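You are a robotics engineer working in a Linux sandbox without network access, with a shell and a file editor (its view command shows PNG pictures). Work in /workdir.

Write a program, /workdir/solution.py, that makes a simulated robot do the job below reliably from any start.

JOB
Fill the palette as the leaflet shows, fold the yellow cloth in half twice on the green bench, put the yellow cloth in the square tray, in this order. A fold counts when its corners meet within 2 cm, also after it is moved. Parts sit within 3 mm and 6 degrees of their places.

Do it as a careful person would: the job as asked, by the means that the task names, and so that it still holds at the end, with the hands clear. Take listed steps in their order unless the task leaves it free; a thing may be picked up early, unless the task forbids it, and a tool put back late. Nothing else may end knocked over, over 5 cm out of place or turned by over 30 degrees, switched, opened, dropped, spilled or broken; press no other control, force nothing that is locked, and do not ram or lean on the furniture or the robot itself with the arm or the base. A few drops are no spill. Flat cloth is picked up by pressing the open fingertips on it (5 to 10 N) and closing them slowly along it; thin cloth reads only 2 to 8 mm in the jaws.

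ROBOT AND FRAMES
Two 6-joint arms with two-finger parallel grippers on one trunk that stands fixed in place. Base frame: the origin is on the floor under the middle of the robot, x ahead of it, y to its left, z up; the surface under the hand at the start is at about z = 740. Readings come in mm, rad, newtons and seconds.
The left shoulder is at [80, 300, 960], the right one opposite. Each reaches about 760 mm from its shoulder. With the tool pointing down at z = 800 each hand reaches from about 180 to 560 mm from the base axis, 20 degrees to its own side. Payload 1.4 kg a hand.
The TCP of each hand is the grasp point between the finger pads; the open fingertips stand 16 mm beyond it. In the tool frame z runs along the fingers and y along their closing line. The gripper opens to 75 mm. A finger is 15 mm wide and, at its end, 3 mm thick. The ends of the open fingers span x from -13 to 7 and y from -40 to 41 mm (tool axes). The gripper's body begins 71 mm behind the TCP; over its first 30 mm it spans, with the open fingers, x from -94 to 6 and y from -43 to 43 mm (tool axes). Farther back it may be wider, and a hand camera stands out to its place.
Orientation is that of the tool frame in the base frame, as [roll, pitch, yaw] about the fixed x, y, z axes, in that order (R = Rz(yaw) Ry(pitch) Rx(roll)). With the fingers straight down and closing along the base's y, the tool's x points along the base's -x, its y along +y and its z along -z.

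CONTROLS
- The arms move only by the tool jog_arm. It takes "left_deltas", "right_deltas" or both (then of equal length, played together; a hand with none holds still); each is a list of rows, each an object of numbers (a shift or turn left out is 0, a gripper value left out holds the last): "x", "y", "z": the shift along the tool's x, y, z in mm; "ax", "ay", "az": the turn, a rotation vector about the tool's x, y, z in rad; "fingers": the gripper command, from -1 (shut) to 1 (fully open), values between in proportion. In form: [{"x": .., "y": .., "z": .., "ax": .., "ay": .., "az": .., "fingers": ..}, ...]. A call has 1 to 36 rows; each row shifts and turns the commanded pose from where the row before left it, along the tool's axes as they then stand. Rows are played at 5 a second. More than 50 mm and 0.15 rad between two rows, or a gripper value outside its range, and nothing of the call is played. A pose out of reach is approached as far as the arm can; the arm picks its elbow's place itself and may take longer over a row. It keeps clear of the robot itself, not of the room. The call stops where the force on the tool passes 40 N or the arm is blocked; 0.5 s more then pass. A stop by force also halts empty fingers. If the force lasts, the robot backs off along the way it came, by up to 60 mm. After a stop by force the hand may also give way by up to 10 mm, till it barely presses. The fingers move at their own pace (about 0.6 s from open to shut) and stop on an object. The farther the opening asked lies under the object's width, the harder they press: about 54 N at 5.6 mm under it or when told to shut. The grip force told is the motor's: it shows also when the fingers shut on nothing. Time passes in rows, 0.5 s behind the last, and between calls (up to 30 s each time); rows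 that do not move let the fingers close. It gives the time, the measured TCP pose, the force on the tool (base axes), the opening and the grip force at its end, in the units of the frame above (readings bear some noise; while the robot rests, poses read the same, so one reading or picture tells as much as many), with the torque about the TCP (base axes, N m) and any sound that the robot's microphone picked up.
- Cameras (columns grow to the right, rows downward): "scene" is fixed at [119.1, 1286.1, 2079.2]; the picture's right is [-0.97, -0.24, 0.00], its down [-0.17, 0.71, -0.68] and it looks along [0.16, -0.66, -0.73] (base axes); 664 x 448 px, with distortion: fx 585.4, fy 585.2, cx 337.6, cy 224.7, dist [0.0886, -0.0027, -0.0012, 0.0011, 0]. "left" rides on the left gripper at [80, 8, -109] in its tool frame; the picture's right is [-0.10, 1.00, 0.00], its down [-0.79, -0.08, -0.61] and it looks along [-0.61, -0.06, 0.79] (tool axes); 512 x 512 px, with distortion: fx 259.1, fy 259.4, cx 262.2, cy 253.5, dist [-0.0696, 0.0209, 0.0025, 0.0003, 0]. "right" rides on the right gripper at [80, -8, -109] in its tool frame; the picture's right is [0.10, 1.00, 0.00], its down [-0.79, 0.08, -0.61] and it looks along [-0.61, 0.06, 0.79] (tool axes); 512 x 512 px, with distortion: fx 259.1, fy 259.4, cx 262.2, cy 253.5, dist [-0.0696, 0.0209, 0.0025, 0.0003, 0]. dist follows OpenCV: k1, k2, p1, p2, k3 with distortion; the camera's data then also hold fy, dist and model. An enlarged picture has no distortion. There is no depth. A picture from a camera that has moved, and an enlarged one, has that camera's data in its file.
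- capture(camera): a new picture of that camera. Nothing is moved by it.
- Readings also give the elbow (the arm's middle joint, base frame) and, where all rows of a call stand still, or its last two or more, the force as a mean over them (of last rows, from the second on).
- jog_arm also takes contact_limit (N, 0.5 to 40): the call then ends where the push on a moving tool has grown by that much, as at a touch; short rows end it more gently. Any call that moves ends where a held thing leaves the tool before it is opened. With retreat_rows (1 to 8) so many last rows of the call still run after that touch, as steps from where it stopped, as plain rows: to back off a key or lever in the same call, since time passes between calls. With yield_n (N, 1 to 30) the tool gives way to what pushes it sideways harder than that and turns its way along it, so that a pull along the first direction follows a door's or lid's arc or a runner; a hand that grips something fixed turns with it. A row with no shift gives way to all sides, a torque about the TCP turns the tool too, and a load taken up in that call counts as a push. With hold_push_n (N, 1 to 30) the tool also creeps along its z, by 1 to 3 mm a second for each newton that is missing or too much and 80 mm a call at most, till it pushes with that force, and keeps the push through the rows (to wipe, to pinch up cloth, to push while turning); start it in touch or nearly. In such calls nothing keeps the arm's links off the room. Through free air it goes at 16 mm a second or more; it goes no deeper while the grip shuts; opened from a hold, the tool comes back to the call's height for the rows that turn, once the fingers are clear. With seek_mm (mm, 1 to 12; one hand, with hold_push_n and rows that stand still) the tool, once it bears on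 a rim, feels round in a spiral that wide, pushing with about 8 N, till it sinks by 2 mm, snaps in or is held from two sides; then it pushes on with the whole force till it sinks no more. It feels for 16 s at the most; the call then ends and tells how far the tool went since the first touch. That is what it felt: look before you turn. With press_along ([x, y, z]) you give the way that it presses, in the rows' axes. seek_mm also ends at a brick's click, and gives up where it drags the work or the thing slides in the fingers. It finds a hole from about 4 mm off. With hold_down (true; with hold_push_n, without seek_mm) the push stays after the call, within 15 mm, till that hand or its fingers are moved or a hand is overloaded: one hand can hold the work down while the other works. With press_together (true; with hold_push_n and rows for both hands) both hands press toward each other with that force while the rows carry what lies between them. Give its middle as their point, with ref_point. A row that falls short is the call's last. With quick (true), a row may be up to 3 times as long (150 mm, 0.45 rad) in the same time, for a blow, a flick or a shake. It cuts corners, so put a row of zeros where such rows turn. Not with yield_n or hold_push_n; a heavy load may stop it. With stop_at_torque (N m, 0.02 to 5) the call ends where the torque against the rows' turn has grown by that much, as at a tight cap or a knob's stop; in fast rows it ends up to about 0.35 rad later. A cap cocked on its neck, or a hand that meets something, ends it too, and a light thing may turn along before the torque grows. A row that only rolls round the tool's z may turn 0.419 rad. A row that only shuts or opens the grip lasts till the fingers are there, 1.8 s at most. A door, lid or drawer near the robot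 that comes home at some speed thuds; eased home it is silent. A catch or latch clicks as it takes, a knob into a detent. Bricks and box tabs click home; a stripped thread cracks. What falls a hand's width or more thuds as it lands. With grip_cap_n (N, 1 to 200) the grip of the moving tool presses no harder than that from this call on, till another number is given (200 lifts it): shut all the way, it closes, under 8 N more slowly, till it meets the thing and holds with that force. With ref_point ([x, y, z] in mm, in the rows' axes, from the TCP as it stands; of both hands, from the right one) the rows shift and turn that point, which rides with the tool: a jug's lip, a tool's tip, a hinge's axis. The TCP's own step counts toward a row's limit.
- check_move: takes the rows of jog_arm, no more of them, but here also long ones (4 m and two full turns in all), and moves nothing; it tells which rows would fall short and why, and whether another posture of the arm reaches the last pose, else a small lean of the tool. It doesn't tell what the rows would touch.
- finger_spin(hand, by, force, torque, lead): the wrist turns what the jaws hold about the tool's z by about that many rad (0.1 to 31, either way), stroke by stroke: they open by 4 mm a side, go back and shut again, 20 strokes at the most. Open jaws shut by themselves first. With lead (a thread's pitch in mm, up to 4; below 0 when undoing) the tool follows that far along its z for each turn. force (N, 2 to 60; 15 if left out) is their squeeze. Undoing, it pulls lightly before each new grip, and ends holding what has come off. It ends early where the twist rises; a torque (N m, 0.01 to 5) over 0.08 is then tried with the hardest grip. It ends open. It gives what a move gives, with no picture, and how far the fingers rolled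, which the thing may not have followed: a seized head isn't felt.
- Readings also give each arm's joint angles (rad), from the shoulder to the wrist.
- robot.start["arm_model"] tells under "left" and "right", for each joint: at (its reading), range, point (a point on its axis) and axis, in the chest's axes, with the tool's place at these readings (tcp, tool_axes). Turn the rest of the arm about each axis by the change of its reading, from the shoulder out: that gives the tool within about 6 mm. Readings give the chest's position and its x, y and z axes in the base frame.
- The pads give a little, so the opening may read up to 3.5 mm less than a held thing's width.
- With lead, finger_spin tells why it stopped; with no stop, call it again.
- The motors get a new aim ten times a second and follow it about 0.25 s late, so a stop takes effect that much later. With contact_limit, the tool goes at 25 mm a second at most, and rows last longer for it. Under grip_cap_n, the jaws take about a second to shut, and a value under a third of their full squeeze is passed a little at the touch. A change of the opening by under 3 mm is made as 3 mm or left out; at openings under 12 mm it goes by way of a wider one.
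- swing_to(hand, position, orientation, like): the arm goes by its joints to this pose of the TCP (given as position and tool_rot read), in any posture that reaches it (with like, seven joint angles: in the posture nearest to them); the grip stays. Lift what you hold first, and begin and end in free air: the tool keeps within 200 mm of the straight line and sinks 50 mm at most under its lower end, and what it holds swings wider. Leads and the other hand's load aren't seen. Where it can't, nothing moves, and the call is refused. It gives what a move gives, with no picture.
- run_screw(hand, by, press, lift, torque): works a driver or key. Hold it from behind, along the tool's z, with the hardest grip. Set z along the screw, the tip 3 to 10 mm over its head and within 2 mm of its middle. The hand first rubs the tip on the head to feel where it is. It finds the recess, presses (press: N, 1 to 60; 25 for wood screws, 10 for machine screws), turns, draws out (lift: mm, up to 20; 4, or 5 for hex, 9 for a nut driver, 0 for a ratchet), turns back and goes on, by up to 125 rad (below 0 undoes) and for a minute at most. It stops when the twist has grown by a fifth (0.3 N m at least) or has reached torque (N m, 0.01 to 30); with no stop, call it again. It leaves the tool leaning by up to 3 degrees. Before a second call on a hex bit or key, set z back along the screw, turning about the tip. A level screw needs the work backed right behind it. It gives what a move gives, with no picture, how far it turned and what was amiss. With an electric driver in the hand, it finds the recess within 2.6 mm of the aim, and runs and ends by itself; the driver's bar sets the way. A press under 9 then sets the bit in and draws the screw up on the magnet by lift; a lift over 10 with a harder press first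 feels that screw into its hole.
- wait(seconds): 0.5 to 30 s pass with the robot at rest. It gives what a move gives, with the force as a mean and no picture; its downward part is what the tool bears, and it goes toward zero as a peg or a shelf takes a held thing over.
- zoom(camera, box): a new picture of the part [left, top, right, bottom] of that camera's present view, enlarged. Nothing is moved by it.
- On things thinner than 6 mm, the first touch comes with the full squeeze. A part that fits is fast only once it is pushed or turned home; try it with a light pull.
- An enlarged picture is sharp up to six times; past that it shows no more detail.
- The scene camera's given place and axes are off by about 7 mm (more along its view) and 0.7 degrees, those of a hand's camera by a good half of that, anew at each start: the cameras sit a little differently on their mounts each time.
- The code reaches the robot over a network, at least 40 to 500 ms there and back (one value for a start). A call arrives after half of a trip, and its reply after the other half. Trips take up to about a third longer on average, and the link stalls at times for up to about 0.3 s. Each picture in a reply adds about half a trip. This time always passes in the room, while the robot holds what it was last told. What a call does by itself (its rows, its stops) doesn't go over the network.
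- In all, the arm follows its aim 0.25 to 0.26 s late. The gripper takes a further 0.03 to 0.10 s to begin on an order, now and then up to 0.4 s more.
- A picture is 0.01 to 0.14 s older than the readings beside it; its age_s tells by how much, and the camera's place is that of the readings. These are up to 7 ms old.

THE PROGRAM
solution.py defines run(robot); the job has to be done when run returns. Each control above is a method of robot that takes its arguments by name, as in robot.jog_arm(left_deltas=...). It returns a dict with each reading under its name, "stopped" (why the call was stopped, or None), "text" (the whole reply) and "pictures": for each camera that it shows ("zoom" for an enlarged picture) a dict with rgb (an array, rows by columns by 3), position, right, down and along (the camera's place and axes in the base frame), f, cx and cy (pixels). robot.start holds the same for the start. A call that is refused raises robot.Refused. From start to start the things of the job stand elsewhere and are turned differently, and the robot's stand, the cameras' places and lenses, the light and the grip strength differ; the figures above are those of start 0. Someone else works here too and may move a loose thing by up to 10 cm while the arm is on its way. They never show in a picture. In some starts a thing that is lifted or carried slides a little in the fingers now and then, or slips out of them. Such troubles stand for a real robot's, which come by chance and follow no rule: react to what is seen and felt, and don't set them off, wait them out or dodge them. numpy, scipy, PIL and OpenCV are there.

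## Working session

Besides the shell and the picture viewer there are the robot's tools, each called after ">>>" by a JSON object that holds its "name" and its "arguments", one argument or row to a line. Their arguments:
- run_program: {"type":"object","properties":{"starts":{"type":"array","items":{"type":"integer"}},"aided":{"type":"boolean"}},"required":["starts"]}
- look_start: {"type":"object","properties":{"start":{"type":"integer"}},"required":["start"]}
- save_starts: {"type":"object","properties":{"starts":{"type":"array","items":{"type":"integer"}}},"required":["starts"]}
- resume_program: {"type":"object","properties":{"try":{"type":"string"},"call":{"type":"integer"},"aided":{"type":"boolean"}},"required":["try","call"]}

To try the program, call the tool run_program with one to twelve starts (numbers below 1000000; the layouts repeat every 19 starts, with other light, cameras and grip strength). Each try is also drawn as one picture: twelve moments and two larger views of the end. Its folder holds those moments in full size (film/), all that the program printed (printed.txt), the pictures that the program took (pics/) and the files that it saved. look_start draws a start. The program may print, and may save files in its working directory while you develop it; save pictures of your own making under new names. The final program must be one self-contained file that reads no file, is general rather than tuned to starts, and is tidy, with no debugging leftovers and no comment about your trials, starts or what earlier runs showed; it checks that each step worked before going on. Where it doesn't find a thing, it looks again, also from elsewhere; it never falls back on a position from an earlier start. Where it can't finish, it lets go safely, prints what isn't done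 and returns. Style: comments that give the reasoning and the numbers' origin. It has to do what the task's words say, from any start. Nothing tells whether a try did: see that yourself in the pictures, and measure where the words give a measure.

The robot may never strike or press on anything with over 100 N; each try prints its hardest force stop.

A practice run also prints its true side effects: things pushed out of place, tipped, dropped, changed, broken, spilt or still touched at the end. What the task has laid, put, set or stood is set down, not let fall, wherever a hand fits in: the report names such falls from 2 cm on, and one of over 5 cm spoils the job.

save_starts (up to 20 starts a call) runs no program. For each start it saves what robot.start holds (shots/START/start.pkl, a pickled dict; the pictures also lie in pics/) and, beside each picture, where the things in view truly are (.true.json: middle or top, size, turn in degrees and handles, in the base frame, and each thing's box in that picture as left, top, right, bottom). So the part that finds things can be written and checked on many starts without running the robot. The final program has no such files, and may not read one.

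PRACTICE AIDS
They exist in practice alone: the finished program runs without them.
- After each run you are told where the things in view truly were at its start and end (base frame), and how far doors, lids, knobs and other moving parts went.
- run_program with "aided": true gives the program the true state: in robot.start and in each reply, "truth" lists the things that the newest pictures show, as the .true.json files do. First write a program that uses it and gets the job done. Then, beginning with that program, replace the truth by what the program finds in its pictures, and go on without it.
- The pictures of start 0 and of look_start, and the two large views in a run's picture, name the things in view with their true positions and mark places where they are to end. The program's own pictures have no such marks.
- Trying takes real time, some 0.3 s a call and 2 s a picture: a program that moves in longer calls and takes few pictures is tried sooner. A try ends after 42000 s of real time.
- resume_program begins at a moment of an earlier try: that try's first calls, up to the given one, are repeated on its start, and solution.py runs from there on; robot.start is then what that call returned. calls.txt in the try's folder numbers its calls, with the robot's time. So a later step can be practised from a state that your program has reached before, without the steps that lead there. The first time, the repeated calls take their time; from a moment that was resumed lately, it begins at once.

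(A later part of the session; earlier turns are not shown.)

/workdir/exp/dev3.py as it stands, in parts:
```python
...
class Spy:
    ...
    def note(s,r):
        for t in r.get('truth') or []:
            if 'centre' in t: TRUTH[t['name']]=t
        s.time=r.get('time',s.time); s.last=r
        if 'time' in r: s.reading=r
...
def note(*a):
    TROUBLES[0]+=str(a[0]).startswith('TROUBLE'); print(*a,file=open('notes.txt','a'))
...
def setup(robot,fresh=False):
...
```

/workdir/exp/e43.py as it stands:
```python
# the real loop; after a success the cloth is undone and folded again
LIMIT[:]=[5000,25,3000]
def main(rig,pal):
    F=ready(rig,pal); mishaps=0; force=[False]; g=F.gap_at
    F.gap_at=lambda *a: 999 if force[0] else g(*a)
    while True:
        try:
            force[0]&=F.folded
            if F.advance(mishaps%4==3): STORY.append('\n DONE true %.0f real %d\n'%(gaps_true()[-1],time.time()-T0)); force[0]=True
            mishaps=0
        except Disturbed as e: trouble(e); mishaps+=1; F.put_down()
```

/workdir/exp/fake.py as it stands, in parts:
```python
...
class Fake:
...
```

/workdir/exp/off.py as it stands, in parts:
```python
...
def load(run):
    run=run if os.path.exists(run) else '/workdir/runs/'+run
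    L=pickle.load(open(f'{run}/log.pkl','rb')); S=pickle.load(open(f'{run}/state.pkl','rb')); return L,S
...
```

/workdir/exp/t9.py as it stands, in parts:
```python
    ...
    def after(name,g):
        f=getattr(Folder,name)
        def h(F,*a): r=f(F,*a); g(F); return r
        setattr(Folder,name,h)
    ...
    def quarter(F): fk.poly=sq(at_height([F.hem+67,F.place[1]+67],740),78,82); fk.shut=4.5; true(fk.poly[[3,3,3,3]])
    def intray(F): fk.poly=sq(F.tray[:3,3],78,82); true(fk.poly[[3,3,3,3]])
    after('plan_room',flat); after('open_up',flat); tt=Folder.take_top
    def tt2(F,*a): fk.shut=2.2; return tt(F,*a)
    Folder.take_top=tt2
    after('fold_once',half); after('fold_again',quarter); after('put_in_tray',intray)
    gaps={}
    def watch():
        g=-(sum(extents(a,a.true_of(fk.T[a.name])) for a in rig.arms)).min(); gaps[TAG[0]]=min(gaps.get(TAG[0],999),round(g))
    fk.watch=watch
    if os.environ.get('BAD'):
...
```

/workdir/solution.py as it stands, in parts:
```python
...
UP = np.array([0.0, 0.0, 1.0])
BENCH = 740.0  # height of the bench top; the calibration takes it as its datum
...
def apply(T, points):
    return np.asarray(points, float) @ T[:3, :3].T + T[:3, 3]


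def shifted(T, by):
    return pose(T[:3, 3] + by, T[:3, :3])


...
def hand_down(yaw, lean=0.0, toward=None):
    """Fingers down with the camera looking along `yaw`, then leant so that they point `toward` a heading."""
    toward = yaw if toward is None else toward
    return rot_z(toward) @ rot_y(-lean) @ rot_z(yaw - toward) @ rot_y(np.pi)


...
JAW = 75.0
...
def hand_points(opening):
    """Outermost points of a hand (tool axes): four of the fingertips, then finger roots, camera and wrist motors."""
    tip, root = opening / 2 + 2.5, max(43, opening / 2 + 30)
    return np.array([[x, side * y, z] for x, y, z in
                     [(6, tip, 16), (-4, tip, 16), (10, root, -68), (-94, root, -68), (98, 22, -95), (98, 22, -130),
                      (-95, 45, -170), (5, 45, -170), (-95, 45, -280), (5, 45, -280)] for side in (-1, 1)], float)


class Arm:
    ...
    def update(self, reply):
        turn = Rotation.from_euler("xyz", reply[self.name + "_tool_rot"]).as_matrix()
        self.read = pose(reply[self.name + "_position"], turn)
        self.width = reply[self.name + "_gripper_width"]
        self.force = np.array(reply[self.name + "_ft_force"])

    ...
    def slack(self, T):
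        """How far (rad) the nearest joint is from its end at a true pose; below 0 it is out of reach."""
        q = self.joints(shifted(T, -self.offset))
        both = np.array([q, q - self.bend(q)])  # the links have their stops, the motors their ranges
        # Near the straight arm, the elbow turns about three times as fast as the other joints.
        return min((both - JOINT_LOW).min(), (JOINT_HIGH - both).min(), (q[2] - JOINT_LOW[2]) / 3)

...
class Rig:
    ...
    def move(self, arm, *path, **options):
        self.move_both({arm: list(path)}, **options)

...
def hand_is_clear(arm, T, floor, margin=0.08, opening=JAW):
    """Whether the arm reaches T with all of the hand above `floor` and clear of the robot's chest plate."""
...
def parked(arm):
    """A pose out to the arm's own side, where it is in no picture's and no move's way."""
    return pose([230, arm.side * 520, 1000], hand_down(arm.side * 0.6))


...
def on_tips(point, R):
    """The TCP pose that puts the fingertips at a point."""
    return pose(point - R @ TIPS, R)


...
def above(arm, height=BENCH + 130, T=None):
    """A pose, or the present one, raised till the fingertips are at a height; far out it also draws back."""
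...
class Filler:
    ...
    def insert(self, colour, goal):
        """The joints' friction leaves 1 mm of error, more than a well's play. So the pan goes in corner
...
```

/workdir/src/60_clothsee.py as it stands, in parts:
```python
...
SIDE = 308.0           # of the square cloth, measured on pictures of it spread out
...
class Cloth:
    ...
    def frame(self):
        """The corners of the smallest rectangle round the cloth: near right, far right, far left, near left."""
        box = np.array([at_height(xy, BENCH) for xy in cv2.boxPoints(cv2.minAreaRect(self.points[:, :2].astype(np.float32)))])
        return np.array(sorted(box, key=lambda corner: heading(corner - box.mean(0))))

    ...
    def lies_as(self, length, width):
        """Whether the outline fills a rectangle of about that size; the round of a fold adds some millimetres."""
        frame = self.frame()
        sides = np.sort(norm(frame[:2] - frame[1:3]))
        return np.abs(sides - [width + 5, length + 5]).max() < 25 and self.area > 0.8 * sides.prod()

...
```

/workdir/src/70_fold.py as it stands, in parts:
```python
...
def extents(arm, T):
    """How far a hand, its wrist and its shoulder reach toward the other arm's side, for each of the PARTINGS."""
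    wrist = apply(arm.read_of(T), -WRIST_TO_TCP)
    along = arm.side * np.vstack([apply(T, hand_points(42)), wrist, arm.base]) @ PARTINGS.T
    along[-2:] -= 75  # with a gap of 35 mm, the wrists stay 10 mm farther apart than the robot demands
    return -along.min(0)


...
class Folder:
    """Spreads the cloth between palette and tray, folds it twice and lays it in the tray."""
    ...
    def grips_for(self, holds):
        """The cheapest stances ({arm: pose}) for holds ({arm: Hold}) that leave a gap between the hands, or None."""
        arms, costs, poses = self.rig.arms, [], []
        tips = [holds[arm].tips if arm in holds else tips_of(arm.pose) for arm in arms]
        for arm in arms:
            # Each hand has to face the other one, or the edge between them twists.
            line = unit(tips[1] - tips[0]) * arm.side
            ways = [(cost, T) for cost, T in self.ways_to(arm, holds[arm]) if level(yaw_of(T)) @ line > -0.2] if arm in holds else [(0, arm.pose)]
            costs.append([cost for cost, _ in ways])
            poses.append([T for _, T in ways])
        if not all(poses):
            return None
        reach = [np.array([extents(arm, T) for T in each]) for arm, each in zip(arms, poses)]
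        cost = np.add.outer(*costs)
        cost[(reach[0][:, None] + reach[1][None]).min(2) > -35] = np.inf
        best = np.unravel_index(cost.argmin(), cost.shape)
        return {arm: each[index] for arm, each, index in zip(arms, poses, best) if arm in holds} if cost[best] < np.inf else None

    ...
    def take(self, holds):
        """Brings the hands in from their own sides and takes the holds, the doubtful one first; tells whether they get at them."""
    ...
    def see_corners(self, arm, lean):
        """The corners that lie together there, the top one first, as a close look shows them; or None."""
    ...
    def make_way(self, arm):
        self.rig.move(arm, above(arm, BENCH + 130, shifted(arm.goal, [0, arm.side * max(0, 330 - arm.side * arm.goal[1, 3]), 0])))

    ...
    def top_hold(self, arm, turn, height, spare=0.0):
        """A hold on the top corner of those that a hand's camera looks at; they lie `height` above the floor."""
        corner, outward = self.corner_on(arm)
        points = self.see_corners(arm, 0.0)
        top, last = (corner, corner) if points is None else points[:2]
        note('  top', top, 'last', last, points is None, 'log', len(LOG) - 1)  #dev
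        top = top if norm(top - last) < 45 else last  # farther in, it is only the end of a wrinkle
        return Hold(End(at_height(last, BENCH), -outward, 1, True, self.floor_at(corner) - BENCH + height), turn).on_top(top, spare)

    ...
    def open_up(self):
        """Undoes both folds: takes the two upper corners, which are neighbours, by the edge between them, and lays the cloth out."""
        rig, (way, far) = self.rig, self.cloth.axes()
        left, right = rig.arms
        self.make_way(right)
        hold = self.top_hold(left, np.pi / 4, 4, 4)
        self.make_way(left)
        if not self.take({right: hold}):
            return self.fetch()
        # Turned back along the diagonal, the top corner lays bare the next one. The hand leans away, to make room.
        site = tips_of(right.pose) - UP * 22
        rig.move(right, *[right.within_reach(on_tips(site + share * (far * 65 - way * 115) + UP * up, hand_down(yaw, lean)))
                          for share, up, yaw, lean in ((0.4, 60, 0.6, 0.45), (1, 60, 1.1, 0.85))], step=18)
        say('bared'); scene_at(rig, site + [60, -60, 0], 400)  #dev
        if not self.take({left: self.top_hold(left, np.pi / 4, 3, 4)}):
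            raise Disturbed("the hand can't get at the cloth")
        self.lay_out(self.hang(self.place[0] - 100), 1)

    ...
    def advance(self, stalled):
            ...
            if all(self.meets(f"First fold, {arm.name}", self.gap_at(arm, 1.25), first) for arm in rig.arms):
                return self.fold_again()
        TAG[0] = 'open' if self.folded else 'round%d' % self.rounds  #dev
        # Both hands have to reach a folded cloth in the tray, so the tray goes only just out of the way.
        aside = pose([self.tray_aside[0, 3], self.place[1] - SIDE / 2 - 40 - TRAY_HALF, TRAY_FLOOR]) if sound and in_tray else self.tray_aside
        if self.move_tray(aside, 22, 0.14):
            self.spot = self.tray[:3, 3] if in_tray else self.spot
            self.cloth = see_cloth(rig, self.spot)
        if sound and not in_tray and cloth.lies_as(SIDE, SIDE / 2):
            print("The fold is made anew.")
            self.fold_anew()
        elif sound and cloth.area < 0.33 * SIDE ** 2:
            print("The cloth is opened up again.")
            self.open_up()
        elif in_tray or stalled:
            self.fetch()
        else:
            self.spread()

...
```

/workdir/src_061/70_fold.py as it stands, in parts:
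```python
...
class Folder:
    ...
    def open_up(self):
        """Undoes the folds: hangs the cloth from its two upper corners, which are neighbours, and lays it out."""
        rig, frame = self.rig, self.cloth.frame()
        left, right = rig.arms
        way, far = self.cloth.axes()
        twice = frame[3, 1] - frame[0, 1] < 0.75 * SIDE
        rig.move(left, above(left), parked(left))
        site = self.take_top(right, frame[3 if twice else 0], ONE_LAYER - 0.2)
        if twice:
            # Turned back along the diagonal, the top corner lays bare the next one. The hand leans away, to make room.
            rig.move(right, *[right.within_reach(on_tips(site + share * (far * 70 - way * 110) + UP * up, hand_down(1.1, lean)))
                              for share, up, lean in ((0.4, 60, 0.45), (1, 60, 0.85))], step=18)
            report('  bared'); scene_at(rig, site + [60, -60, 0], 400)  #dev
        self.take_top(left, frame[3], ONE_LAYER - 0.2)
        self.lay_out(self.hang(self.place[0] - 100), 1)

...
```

```bash
cd /workdir; python3 - <<'EOF'
p='src/70_fold.py'; s=open(p).read()
def rep(a,b):
    global s
    assert s.count(a)==1,(s.count(a),a); s=s.replace(a,b)
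rep('''        if sound and not in_tray and cloth.lies_as(SIDE, SIDE / 2):
''','''        if sound and np.ptp(cloth.frame()[[0, 3], 1]) > 0.75 * SIDE:
''')
rep('''        elif sound and cloth.area < 0.33 * SIDE ** 2:
''','''        elif sound:
''')
rep('''        points = self.see_corners(arm, 0.0)
''','''        points = self.see_corners(arm, 0.28 if self.holds else 0.0)  # leant, the hand stays clear of one that holds the cloth
''')
open(p,'w').write(s)
p='exp/t9.py'; s=open(p).read()
rep('''after('open_up',flat); tt=Folder.take_top
    def tt2(F,*a): fk.shut=2.2; return tt(F,*a)
    Folder.take_top=tt2
''','''after('open_up',flat); tt=Folder.top_hold
    def tt2(F,*a): fk.shut=2.2; return tt(F,*a)
    Folder.top_hold=tt2
''')
open(p,'w').write(s)
EOF
./mk3.sh exp/e43.py; time (BAD=0,0,0,0,24,24,24,24,0,0,50,50 timeout 500 python3 exp/t9.py 6 21)
```

```text
names ok
Spreading the cloth, which covers 101% of its size.
First fold, left: the corners are 0 mm apart.
First fold, right: the corners are 0 mm apart.
Second fold: the corners are 22 mm apart.
The cloth is opened up again.
Spreading the cloth, which covers 101% of its size.
First fold, left: the corners are 0 mm apart.
First fold, right: the corners are 0 mm apart.
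Second fold: the corners are 0 mm apart.
In the tray: the corners are 0 mm apart.
In the tray: the corners are 999 mm apart.
The cloth is opened up again.
EXC KeyboardInterrupt('watchdog time') [('main', 2833), ('advance', 2617), ('see_cloth', 1824), ('look', 2694), ('look', 341), ('rest', 256), ('wait', 247), ('g', 2684)]
6 902 {'': -30, 'look': 24, 'round0': 45, 'fold1': 24, 'check1': 212, 'fold2': -9, 'stack': 221, 'open': -165, 'tray': 204, 'intray': 102} pans(t0,r0,tr0) pans(t13,r0,tr0) s F1 ; fold1 308,308,0 | -308,308,0 ch[0/0|0] ch[0/0|0] F2 ; fold2 0,0,0 | 0,0,0 ; iron2 0,0,0 | 0,0,0 st[22/24|0] ; stroke 0,0,0 | 0,0,0 | 0,0,0 = 0 st[22/24|0] open fetch s F1 ; fold1 308,308,0 | -308,308,0 ch[0/62|0] ch[62/0|0] F2 ; fold2 0,0,0 | 0,0,0 ; iron2 0,0,0 | 0,0,0 st[0/0|0] T v70 ; tray 0,0,0 | 0,0,0 | 0,0,0 = 0 in[0/0|0] ; DONE true 0 real 4; open r-1.5:2.2 ; bared 0,0,0 | 0,0,0 | 0,0,0 = 0 ! fetch fetch fetch fetch fetch
room [449.  42. 740.] end -399
room [449.  42. 740.] end -399
  TOP right step -1.5 w 2.2 inset [0. 0.] moved [[0, 0, 0], [0, 0, 0], [0, 0, 0], [0, 0, 0]] in tool [[46, 176, 63], [46, 176, 63], [46, 176, 63], [46, 176, 63]]
TROUBLE the hand can't get at the cloth [('advance', 2647), ('h', 17), ('g', 2755), ('open_up', 2449)]
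Spreading the cloth, which covers 100% of its size.
First fold, left: the corners are 0 mm apart.
First fold, right: the corners are 0 mm apart.
Second fold: the corners are 22 mm apart.
The cloth is opened up again.
Spreading the cloth, which covers 100% of its size.
First fold, left: the corners are 0 mm apart.
First fold, right: the corners are 0 mm apart.
Second fold: the corners are 0 mm apart.
In the tray: the corners are 0 mm apart.
In the tray: the corners are 999 mm apart.
The cloth is opened up again.
EXC KeyboardInterrupt('watchdog time') [('main', 2833), ('advance', 2649), ('g', 2755), ('fetch', 2289), ('take_any', 2274), ('move', 320), ('move_both', 315), ('play', 305), ('send', 267), ('g', 2684)]
21 901 {'': 177, 'look': 19, 'round0': 39, 'fold1': 17, 'check1': 209, 'fold2': -4, 'stack': 209, 'open': -163, 'tray': 217, 'intray': 124} pans(t0,r0,tr0) s F1 ; fold1 308,308,0 | -308,308,0 ch[0/0|0] ch[0/0|0] F2 ; fold2 0,0,0 | 0,0,0 ; iron2 0,0,0 | 0,0,0 st[22/24|0] ; stroke 0,0,0 | 0,0,0 | 0,0,0 = 0 st[22/24|0] open fetch s F1 ; fold1 308,308,0 | -308,308,0 ch[0/62|0] ch[62/0|0] F2 ; fold2 0,0,0 | 0,0,0 ; iron2 0,0,0 | 0,0,0 st[0/0|0] T v52 ; tray 0,0,0 | 0,0,0 | 0,0,0 = 0 in[0/0|0] ; DONE true 0 real 3; open r-1.5:2.2 ; bared 0,0,0 | 0,0,0 | 0,0,0 = 0 ! fetch fetch fetch fetch fetch fetch
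room [449.  65. 740.] end -399
  TOP right step -1.5 w 2.2 inset [0. 0.] moved [[0, 0, 0], [0, 0, 0], [0, 0, 0], [0, 0, 0]] in tool [[-25, 176, 83], [-25, 176, 83], [-25, 176, 83], [-25, 176, 83]]
TROUBLE the hand can't get at the cloth [('advance', 2647), ('h', 17), ('g', 2755), ('open_up', 2449)]
real	0m17.345s
user	0m16.481s
sys	0m1.769s
```

```bash
cd /workdir; cat > exp/r1.py <<'EOF'
import sys,os; sys.path.insert(0,'/workdir/exp'); from fake import *
n=21; os.makedirs(f'/tmp/f/099_start{n}',exist_ok=True); os.chdir(f'/tmp/f/099_start{n}')
G={}; exec(compile(open('/workdir/solution.py').read(),'solution.py','exec'),G); globals().update({k:v for k,v in G.items() if k not in('G','n')})
fk=Fake(n,G); rig,pal=setup(fk)
class B:
    def allows(s,arm,T,floor,margin,opening=JAW): return apply(T,hand_points(opening)[4:])[:,2].min()>floor and hand_is_clear(arm,T,BENCH-25,margin,opening)
for arm,ys in ((rig.right,(100,130,160,180,200,220)),(rig.left,(-100,-130,-160,-180,-200,-220))):
    for y in ys:
        o=[]
        for yaw in np.array([0,.3,.6,.8,1,1.2,1.57])*-arm.side:
            L=[l for l in np.arange(-.49,.71,.07) if (lambda T:B().allows(arm,T,BENCH+25,.07) and arm.slack(shifted(T,UP*35))>.02)(on_tips(np.array([325,y,744.]),hand_down(yaw,l)))]
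            o.append('%.1f:%s'%(yaw,'%.2f'%min(L,key=abs) if L else ' -- '))
        print(arm.name,y,*o)
EOF
python3 exp/r1.py
```

```text
right 100 0.0:0.00 0.3:0.00 0.6:0.00 0.8:0.00 1.0:0.00 1.2:0.00 1.6:0.00
right 130 0.0:0.07 0.3:0.07 0.6:0.14 0.8:0.14 1.0:0.14 1.2:0.14 1.6:0.14
right 160 0.0:0.28 0.3:0.21 0.6:0.21 0.8:0.21 1.0:0.21 1.2:0.21 1.6:0.21
right 180 0.0:0.42 0.3:0.35 0.6:0.28 0.8:0.28 1.0:0.28 1.2:0.28 1.6:0.28
right 200 0.0: --  0.3:0.42 0.6:0.42 0.8:0.35 1.0:0.35 1.2:0.35 1.6:0.35
right 220 0.0: --  0.3: --  0.6:0.49 0.8:0.42 1.0:0.42 1.2:0.42 1.6:0.49
left -100 -0.0:0.00 -0.3:0.00 -0.6:0.07 -0.8:0.07 -1.0:0.07 -1.2:0.07 -1.6:0.00
left -130 -0.0:0.14 -0.3:0.14 -0.6:0.14 -0.8:0.14 -1.0:0.14 -1.2:0.14 -1.6:0.14
left -160 -0.0:0.28 -0.3:0.28 -0.6:0.28 -0.8:0.28 -1.0:0.28 -1.2:0.28 -1.6:0.28
left -180 -0.0:0.42 -0.3:0.35 -0.6:0.35 -0.8:0.35 -1.0:0.35 -1.2:0.35 -1.6:0.35
left -200 -0.0:0.63 -0.3:0.49 -0.6:0.42 -0.8:0.42 -1.0:0.42 -1.2:0.42 -1.6:0.42
left -220 -0.0: --  -0.3:0.56 -0.6:0.49 -0.8:0.49 -1.0:0.49 -1.2:0.49 -1.6:0.49
```

```bash
cd /workdir; grep -n "def parked" -A4 src/*.py; python3 - <<'EOF'
p='src/70_fold.py'; s=open(p).read()
def rep(a,b):
    global s
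    assert s.count(a)==1,(s.count(a),a); s=s.replace(a,b)
rep('''        self.make_way(left)
        if not self.take({right''','''        rig.move(left, above(left), parked(left))
        if not self.take({right''')
rep('''        cost[(reach[0][:, None]''','''        if len(holds) == 1: note('   gap', -(reach[0][:, None] + reach[1][None]).min(2).min())  #dev
        cost[(reach[0][:, None]''')
open(p,'w').write(s)
p='exp/t9.py'; s=open(p).read()
rep('''gaps[TAG[0]]=min(gaps.get(TAG[0],999),round(g))''','''gaps[TAG[0]]=min(gaps.get(TAG[0],999),round(g))
        if g<10 and TAG[0]=='open': W.add((tuple((x.name,x.lineno) for x in traceback.extract_stack() if x.filename=='solution.py')[2:-3],int(g//20*20)))''')
rep("    gaps={}","    gaps={}; W=set()")
s+="    print(sorted(W))\n"
s=s.replace('TOP\\|','   gap\\|')
open(p,'w').write(s)
EOF
./mk3.sh exp/e43.py; time (BAD=0,0,0,0,24,24,24,24,0,0,0,0,0,0,0,0,30,30 timeout 500 python3 exp/t9.py 6 21 | grep -v "^First\|^Second\|^Spread\|^In the\|^The" | cut -c1-900)
```

```text
src/30_calib.py:196:def parked(arm):
src/30_calib.py-197-    """A pose out to the arm's own side, where it is in no picture's and no move's way."""
src/30_calib.py-198-    return pose([230, arm.side * 520, 1000], hand_down(arm.side * 0.6))
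src/30_calib.py-199-
src/30_calib.py-200-
names ok
EXC KeyboardInterrupt('watchdog time') [('main', 2834), ('advance', 2618), ('see_cloth', 1824), ('look', 2695), ('look', 341), ('rest', 256), ('wait', 247), ('g', 2685)]
6 902 {'': -30, 'look': 24, 'round0': 45, 'fold1': 24, 'check1': 212, 'fold2': -9, 'stack': 221, 'open': -165, 'tray': 204, 'intray': 102} pans(t0,r0,tr0) pans(t13,r0,tr0) s F1 ; fold1 308,308,0 | -308,308,0 ch[0/0|0] ch[0/0|0] F2 ; fold2 0,0,0 | 0,0,0 ; iron2 0,0,0 | 0,0,0 st[22/24|0] ; stroke 0,0,0 | 0,0,0 | 0,0,0 = 0 st[22/24|0] open r-1.5:2.2 ; bared 0,0,0 | 0,0,0 | 0,0,0 = 0 l-1.5:2.2 s F1 ; fold1 308,308,0 | -308,308,0 ch[0/0|0] ch[0/0|0] F2 ; fold2 0,0,0 | 0,0,0 ; iron2 0,0,0 | 0,0,0 st[0/0|0] T v70 ; tray 0,0,0 | 0,0,0 | 0,0,0 = 0 in[28/29|0] open r-1.5:2.2 ; bared 0,0,0 | 0,0,0 | 0,0,0 = 0 ! fetch fetch fetch fetch
room [449.  42. 740.] end -399
room [449.  42. 740.] end -399
   gap 140.4863513165792
   gap 107.22950176990867
   gap 115.36594328104883
   gap 115.36594328104883
   gap 86.66905002148266
   gap 86.66905002148266
   gap 140.5660759707725
   gap 107.32843496896365
   gap 423.2018934753636
   gap 423.2018934753636
   gap 10.13461671581905
TROUBLE the hand can't get at the cloth [('advance', 2648), ('h', 17), ('g', 2756), ('open_up', 2450)]
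   gap 450.0
   gap 450.0
   gap 450.0
   gap 450.0
[((), -180), ((), -160), ((), -140), ((), -120), ((), -100), ((), -80), ((), -60), ((), -20), ((('g', 2756), ('open_up', 2449), ('take', 2141), ('catch', 2114), ('pinch', 982)), 0), ((('g', 2756), ('open_up', 2449), ('take', 2141), ('catch', 2119)), 0), ((('g', 2756), ('open_up', 2451), ('hang', 2193), ('move_both', 315)), 0), ((('step_aside', 889),), -100), ((('step_aside', 889),), -80), ((('step_aside', 889),), -60), ((('step_aside', 889),), -40), ((('step_aside', 889),), -20)]
EXC KeyboardInterrupt('watchdog time') [('main', 2834), ('advance', 2650), ('g', 2756), ('fetch', 2290), ('take_any', 2277), ('play', 305), ('send', 267), ('g', 2685)]
21 902 {'': 177, 'look': 19, 'round0': 39, 'fold1': 17, 'check1': 209, 'fold2': -4, 'stack': 209, 'open': -163, 'tray': 217, 'intray': 124} pans(t0,r0,tr0) s F1 ; fold1 308,308,0 | -308,308,0 ch[0/0|0] ch[0/0|0] F2 ; fold2 0,0,0 | 0,0,0 ; iron2 0,0,0 | 0,0,0 st[22/24|0] ; stroke 0,0,0 | 0,0,0 | 0,0,0 = 0 st[22/24|0] open r-1.5:2.2 ; bared 0,0,0 | 0,0,0 | 0,0,0 = 0 l-1.5:2.2 s F1 ; fold1 308,308,0 | -308,308,0 ch[0/0|0] ch[0/0|0] F2 ; fold2 0,0,0 | 0,0,0 ; iron2 0,0,0 | 0,0,0 st[0/0|0] T v52 ; tray 0,0,0 | 0,0,0 | 0,0,0 = 0 in[28/29|0] open r-1.5:2.2 ; bared 0,0,0 | 0,0,0 | 0,0,0 = 0 ! fetch fetch fetch fetch fetch
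room [449.  65. 740.] end -399
   gap 128.4313751752752
   gap 113.64581566335376
   gap 76.58494226892267
   gap 76.58494226892267
   gap 88.71681086918566
   gap 88.71681086918566
   gap 128.32488698162018
   gap 113.63281504592135
   gap 393.73561334017853
   gap 393.73561334017853
TROUBLE the hand can't get at the cloth [('advance', 2648), ('h', 17), ('g', 2756), ('open_up', 2450)]
   gap 443.2626467616254
   gap 443.2626467616254
   gap 443.2626467616254
   gap 443.2626467616254
   gap 443.2626467616254
[((), -180), ((), -160), ((), -140), ((), -120), ((), -100), ((), -80), ((), -60), ((), -40), ((), -20), ((), 0), ((('step_aside', 889),), -80), ((('step_aside', 889),), -60), ((('step_aside', 889),), -40), ((('step_aside', 889),), -20), ((('step_aside', 889),), 0)]
real	0m15.936s
user	0m15.298s
sys	0m1.520s
```

```bash
cd /workdir; python3 - <<'EOF'
p='src/70_fold.py'; s=open(p).read()
def rep(a,b):
    global s
    assert s.count(a)==1,(s.count(a),a); s=s.replace(a,b)
rep('''    along[-2:] -= 75  #''','''    along[-2] -= 75  #''')
rep('''share * (far * 65 - way * 115)''','''share * (far * 80 - way * 120)''')
rep('''((0.4, 60, 0.6, 0.45), (1, 60, 1.1, 0.85))''','''((0.4, 60, 0.6, 0.45), (1, 50, 1.3, 0.85))''')
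open(p,'w').write(s)
p='exp/t9.py'; s=open(p).read()
rep("[2:-3],","[2:5],")
rep("fk.poly=sq(F.tray[:3,3],78,82)","fk.poly=sq(F.tray[:3,3]-[0,8,0],78,78)")
open(p,'w').write(s)
EOF
./mk3.sh exp/e43.py; (BAD=0,0,0,0,0,0,30,30,30,30,30 timeout 500 python3 exp/t9.py 6 21 | grep -v "^First\|^Second\|^Spread\|^In the\|^The" | cut -c1-900)
python3 - <<'EOF'
import pickle,numpy as np,glob
np.set_printoptions(precision=0,suppress=True)
for s in (9,21,25,28,38,44,47):
    L=pickle.load(open(f'/workdir/runs/060_start{s}/log.pkl','rb')); last=None
    for l in L:
        if l['tag']=='intray' and last!='intray':
            t=l['truth']['square tray']; C=np.array(l['truth']['yellow cloth']['own_corners']); a=(t['yaw']+45)%90-45; c,n=np.cos(np.radians(a)),np.sin(np.radians(a))
            print(s,np.array(t['centre']),round(a),((C-t['centre'])[:,:2]@[[c,-n],[n,c]]).round().tolist())
        last=l['tag']
EOF
```

```text
names ok
EXC KeyboardInterrupt('watchdog time') [('main', 2834), ('advance', 2652), ('g', 2756), ('spread', 2252), ('hang_and_lay', 2260), ('h', 17), ('g', 2756), ('fold_once', 2351), ('lay_hem', 2331), ('sight_hem', 2302), ('sight_corner', 2503), ('look', 2695), ('look', 341), ('rest', 256), ('wait', 247), ('g', 2685)]
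6 902 {'': -30, 'look': 24, 'round0': 45, 'fold1': 24, 'check1': 212, 'fold2': -1, 'stack': 221, 'tray': 261, 'intray': 102, 'open': 30} pans(t0,r0,tr0) pans(t13,r0,tr0) s F1 ; fold1 308,308,0 | -308,308,0 ch[0/0|0] ch[0/0|0] F2 ; fold2 0,0,0 | 0,0,0 ; iron2 0,0,0 | 0,0,0 st[0/0|0] T v70 ; tray 0,0,0 | 0,0,0 | 0,0,0 = 0 in[28/29|0] open r-1.5:2.2 ; bared 0,0,0 | 0,0,0 | 0,0,0 = 0 l-1.5:2.2 s F1 ; fold1 308,308,0 | -308,308,0 ch[38/0|0] ch[0/0|0] F2 ; fold2 0,0,0 | 0,0,0 ; iron2 0,0,0 | 0,0,0 st[0/0|0] T v70 ; tray 0,0,0 | 0,0,0 | 0,0,0 = 0 in[0/0|0] ; DONE true 0 real 5; open r-1.5:2.2 ; bared 0,0,0 | 0,0,0 | 0,0,0 = 0 l-1.5:2.2 s F1
room [449.  42. 740.] end -399
room [449.  42. 740.] end -399
   gap 140.4863513165792
   gap 107.22950176990867
   gap 538.2563795152182
   gap 538.2563795152182
   gap 69.31566788599767
   gap 69.31566788599767
   gap 140.5614944900002
   gap 107.33489189379151
   gap 538.2563795152182
   gap 538.2563795152182
   gap 69.3157295610009
   gap 69.3157295610009
   gap 140.48787950002412
   gap 107.3231708357396
[]
EXC KeyboardInterrupt('watchdog time') [('main', 2834), ('advance', 2652), ('g', 2756), ('spread', 2252), ('hang_and_lay', 2260), ('h', 17), ('g', 2756), ('fold_once', 2365), ('iron', 999), ('move', 320), ('move_both', 315), ('play', 305), ('send', 267), ('g', 2685)]
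21 901 {'': 206, 'look': 19, 'round0': 39, 'fold1': 17, 'check1': 209, 'fold2': -2, 'stack': 209, 'tray': 275, 'intray': 132, 'open': 23} pans(t0,r0,tr0) s F1 ; fold1 308,308,0 | -308,308,0 ch[0/0|0] ch[0/0|0] F2 ; fold2 0,0,0 | 0,0,0 ; iron2 0,0,0 | 0,0,0 st[0/0|0] T v52 ; tray 0,0,0 | 0,0,0 | 0,0,0 = 0 in[28/29|0] open r-1.5:2.2 ; bared 0,0,0 | 0,0,0 | 0,0,0 = 0 l-1.5:2.2 s F1 ; fold1 308,308,0 | -308,308,0 ch[38/0|0] ch[0/0|0] F2 ; fold2 0,0,0 | 0,0,0 ; iron2 0,0,0 | 0,0,0 st[0/0|0] T v70 ; tray 0,0,0 | 0,0,0 | 0,0,0 = 0 in[0/0|0] ; DONE true 0 real 4; open r-1.5:2.2 ; bared 0,0,0 | 0,0,0 | 0,0,0 = 0 l-1.5:2.2 s F1
room [449.  65. 740.] end -399
   gap 128.4313751752752
   gap 113.64581566335376
   gap 516.6456490587539
   gap 516.6456490587539
   gap 68.96641455642938
   gap 68.96641455642938
   gap 128.36628694551825
   gap 113.61364114574451
   gap 516.6456490587539
   gap 516.6456490587539
   gap 68.96641455642936
   gap 68.96641455642936
   gap 128.31731029844843
   gap 113.57995830011326
[]
9 [ 386. -105.  755.] 4 [[-85.0, 69.0], [-83.0, 59.0], [-82.0, 60.0], [-89.0, 67.0]]
9 [ 362. -105.  755.] -5 [[-89.0, 73.0], [-61.0, 67.0], [-90.0, 58.0], [-90.0, 68.0]]
21 [380. -92. 755.] 2 [[-85.0, 74.0], [-85.0, 74.0], [-89.0, 64.0], [-88.0, 72.0]]
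21 [482. -56. 755.] 22 [[-79.0, 71.0], [-75.0, 76.0], [-74.0, 74.0], [-72.0, 70.0]]
25 [438. -96. 755.] 12 [[-81.0, 94.0], [-74.0, 72.0], [-80.0, 66.0], [-82.0, 94.0]]
28 [410. -94. 755.] 11 [[-86.0, 73.0], [-91.0, 58.0], [-88.0, 59.0], [-90.0, 66.0]]
38 [ 391. -119.  755.] 6 [[-65.0, 74.0], [-66.0, 75.0], [-73.0, 66.0], [-62.0, 73.0]]
38 [ 408. -102.  755.] 15 [[-79.0, 61.0], [-78.0, 68.0], [-80.0, 61.0], [-76.0, 63.0]]
44 [ 390. -120.  755.] 4 [[-84.0, 72.0], [-84.0, 73.0], [-94.0, 59.0], [-85.0, 72.0]]
47 [448. -85. 755.] 19 [[-80.0, 76.0], [-79.0, 77.0], [-83.0, 64.0], [-77.0, 76.0]]
```

```bash
cd /workdir; (BAD=30,30,0,0,0,0,30,30 timeout 500 python3 exp/t9.py 2 | grep -v "^First\|^Second\|^Spread\|^In the\|^The\|   gap" | cut -c1-700); sed -i "/note('   gap', -(reach/d" src/70_fold.py; ./mk3.sh exp/e43.py
```

```text
EXC KeyboardInterrupt('watchdog time') [('main', 2834), ('advance', 2618), ('see_cloth', 1824), ('look', 2695), ('look', 341), ('rest', 256), ('wait', 247), ('g', 2685)]
2 901 {'': 276, 'look': 18, 'round0': 39, 'fold1': 16, 'check1': 208, 'open': 23, 'fold2': -2, 'stack': 209, 'tray': 275, 'intray': 129} pans(t0,r0,tr0) s F1 ; fold1 308,308,0 | -308,308,0 ch[38/38|0] anew l-1.5:2.2 r-1.5:2.2 F1 ; fold1 0,-308,0 | 0,-308,0 ch[0/0|0] ch[38/38|0] anew l-1.5:2.2 r-1.5:2.2 F1 ; fold1 0,-308,0 | 0,-308,0 ch[0/0|0] ch[0/0|0] F2 ; fold2 0,0,0 | 0,0,0 ; iron2 0,0,0 | 0,0,0 st[0/0|0] T v70 ; tray 0,0,0 | 0,0,0 | 0,0,0 = 0 in[0/0|0] ; DONE true 0 real 4; open r-1.5:2.2 ; bared 0,0,0 | 0,0,0 | 0,0,0 = 0 l-1.5:2.2 s F1 ; fold1 308,308,0 | -308,308,0 ch[0/0|0] ch[0/0|0] F2 ; fold2 0,0,0 | 0,0,0 ; iron2 0,0,0 | 0,0,0 st[0/0|0] T v52 ; tray 0,0,0 | 0,0,0 | 0,0,0 = 0
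room [449.  65. 740.] end -399
[]
names ok
```

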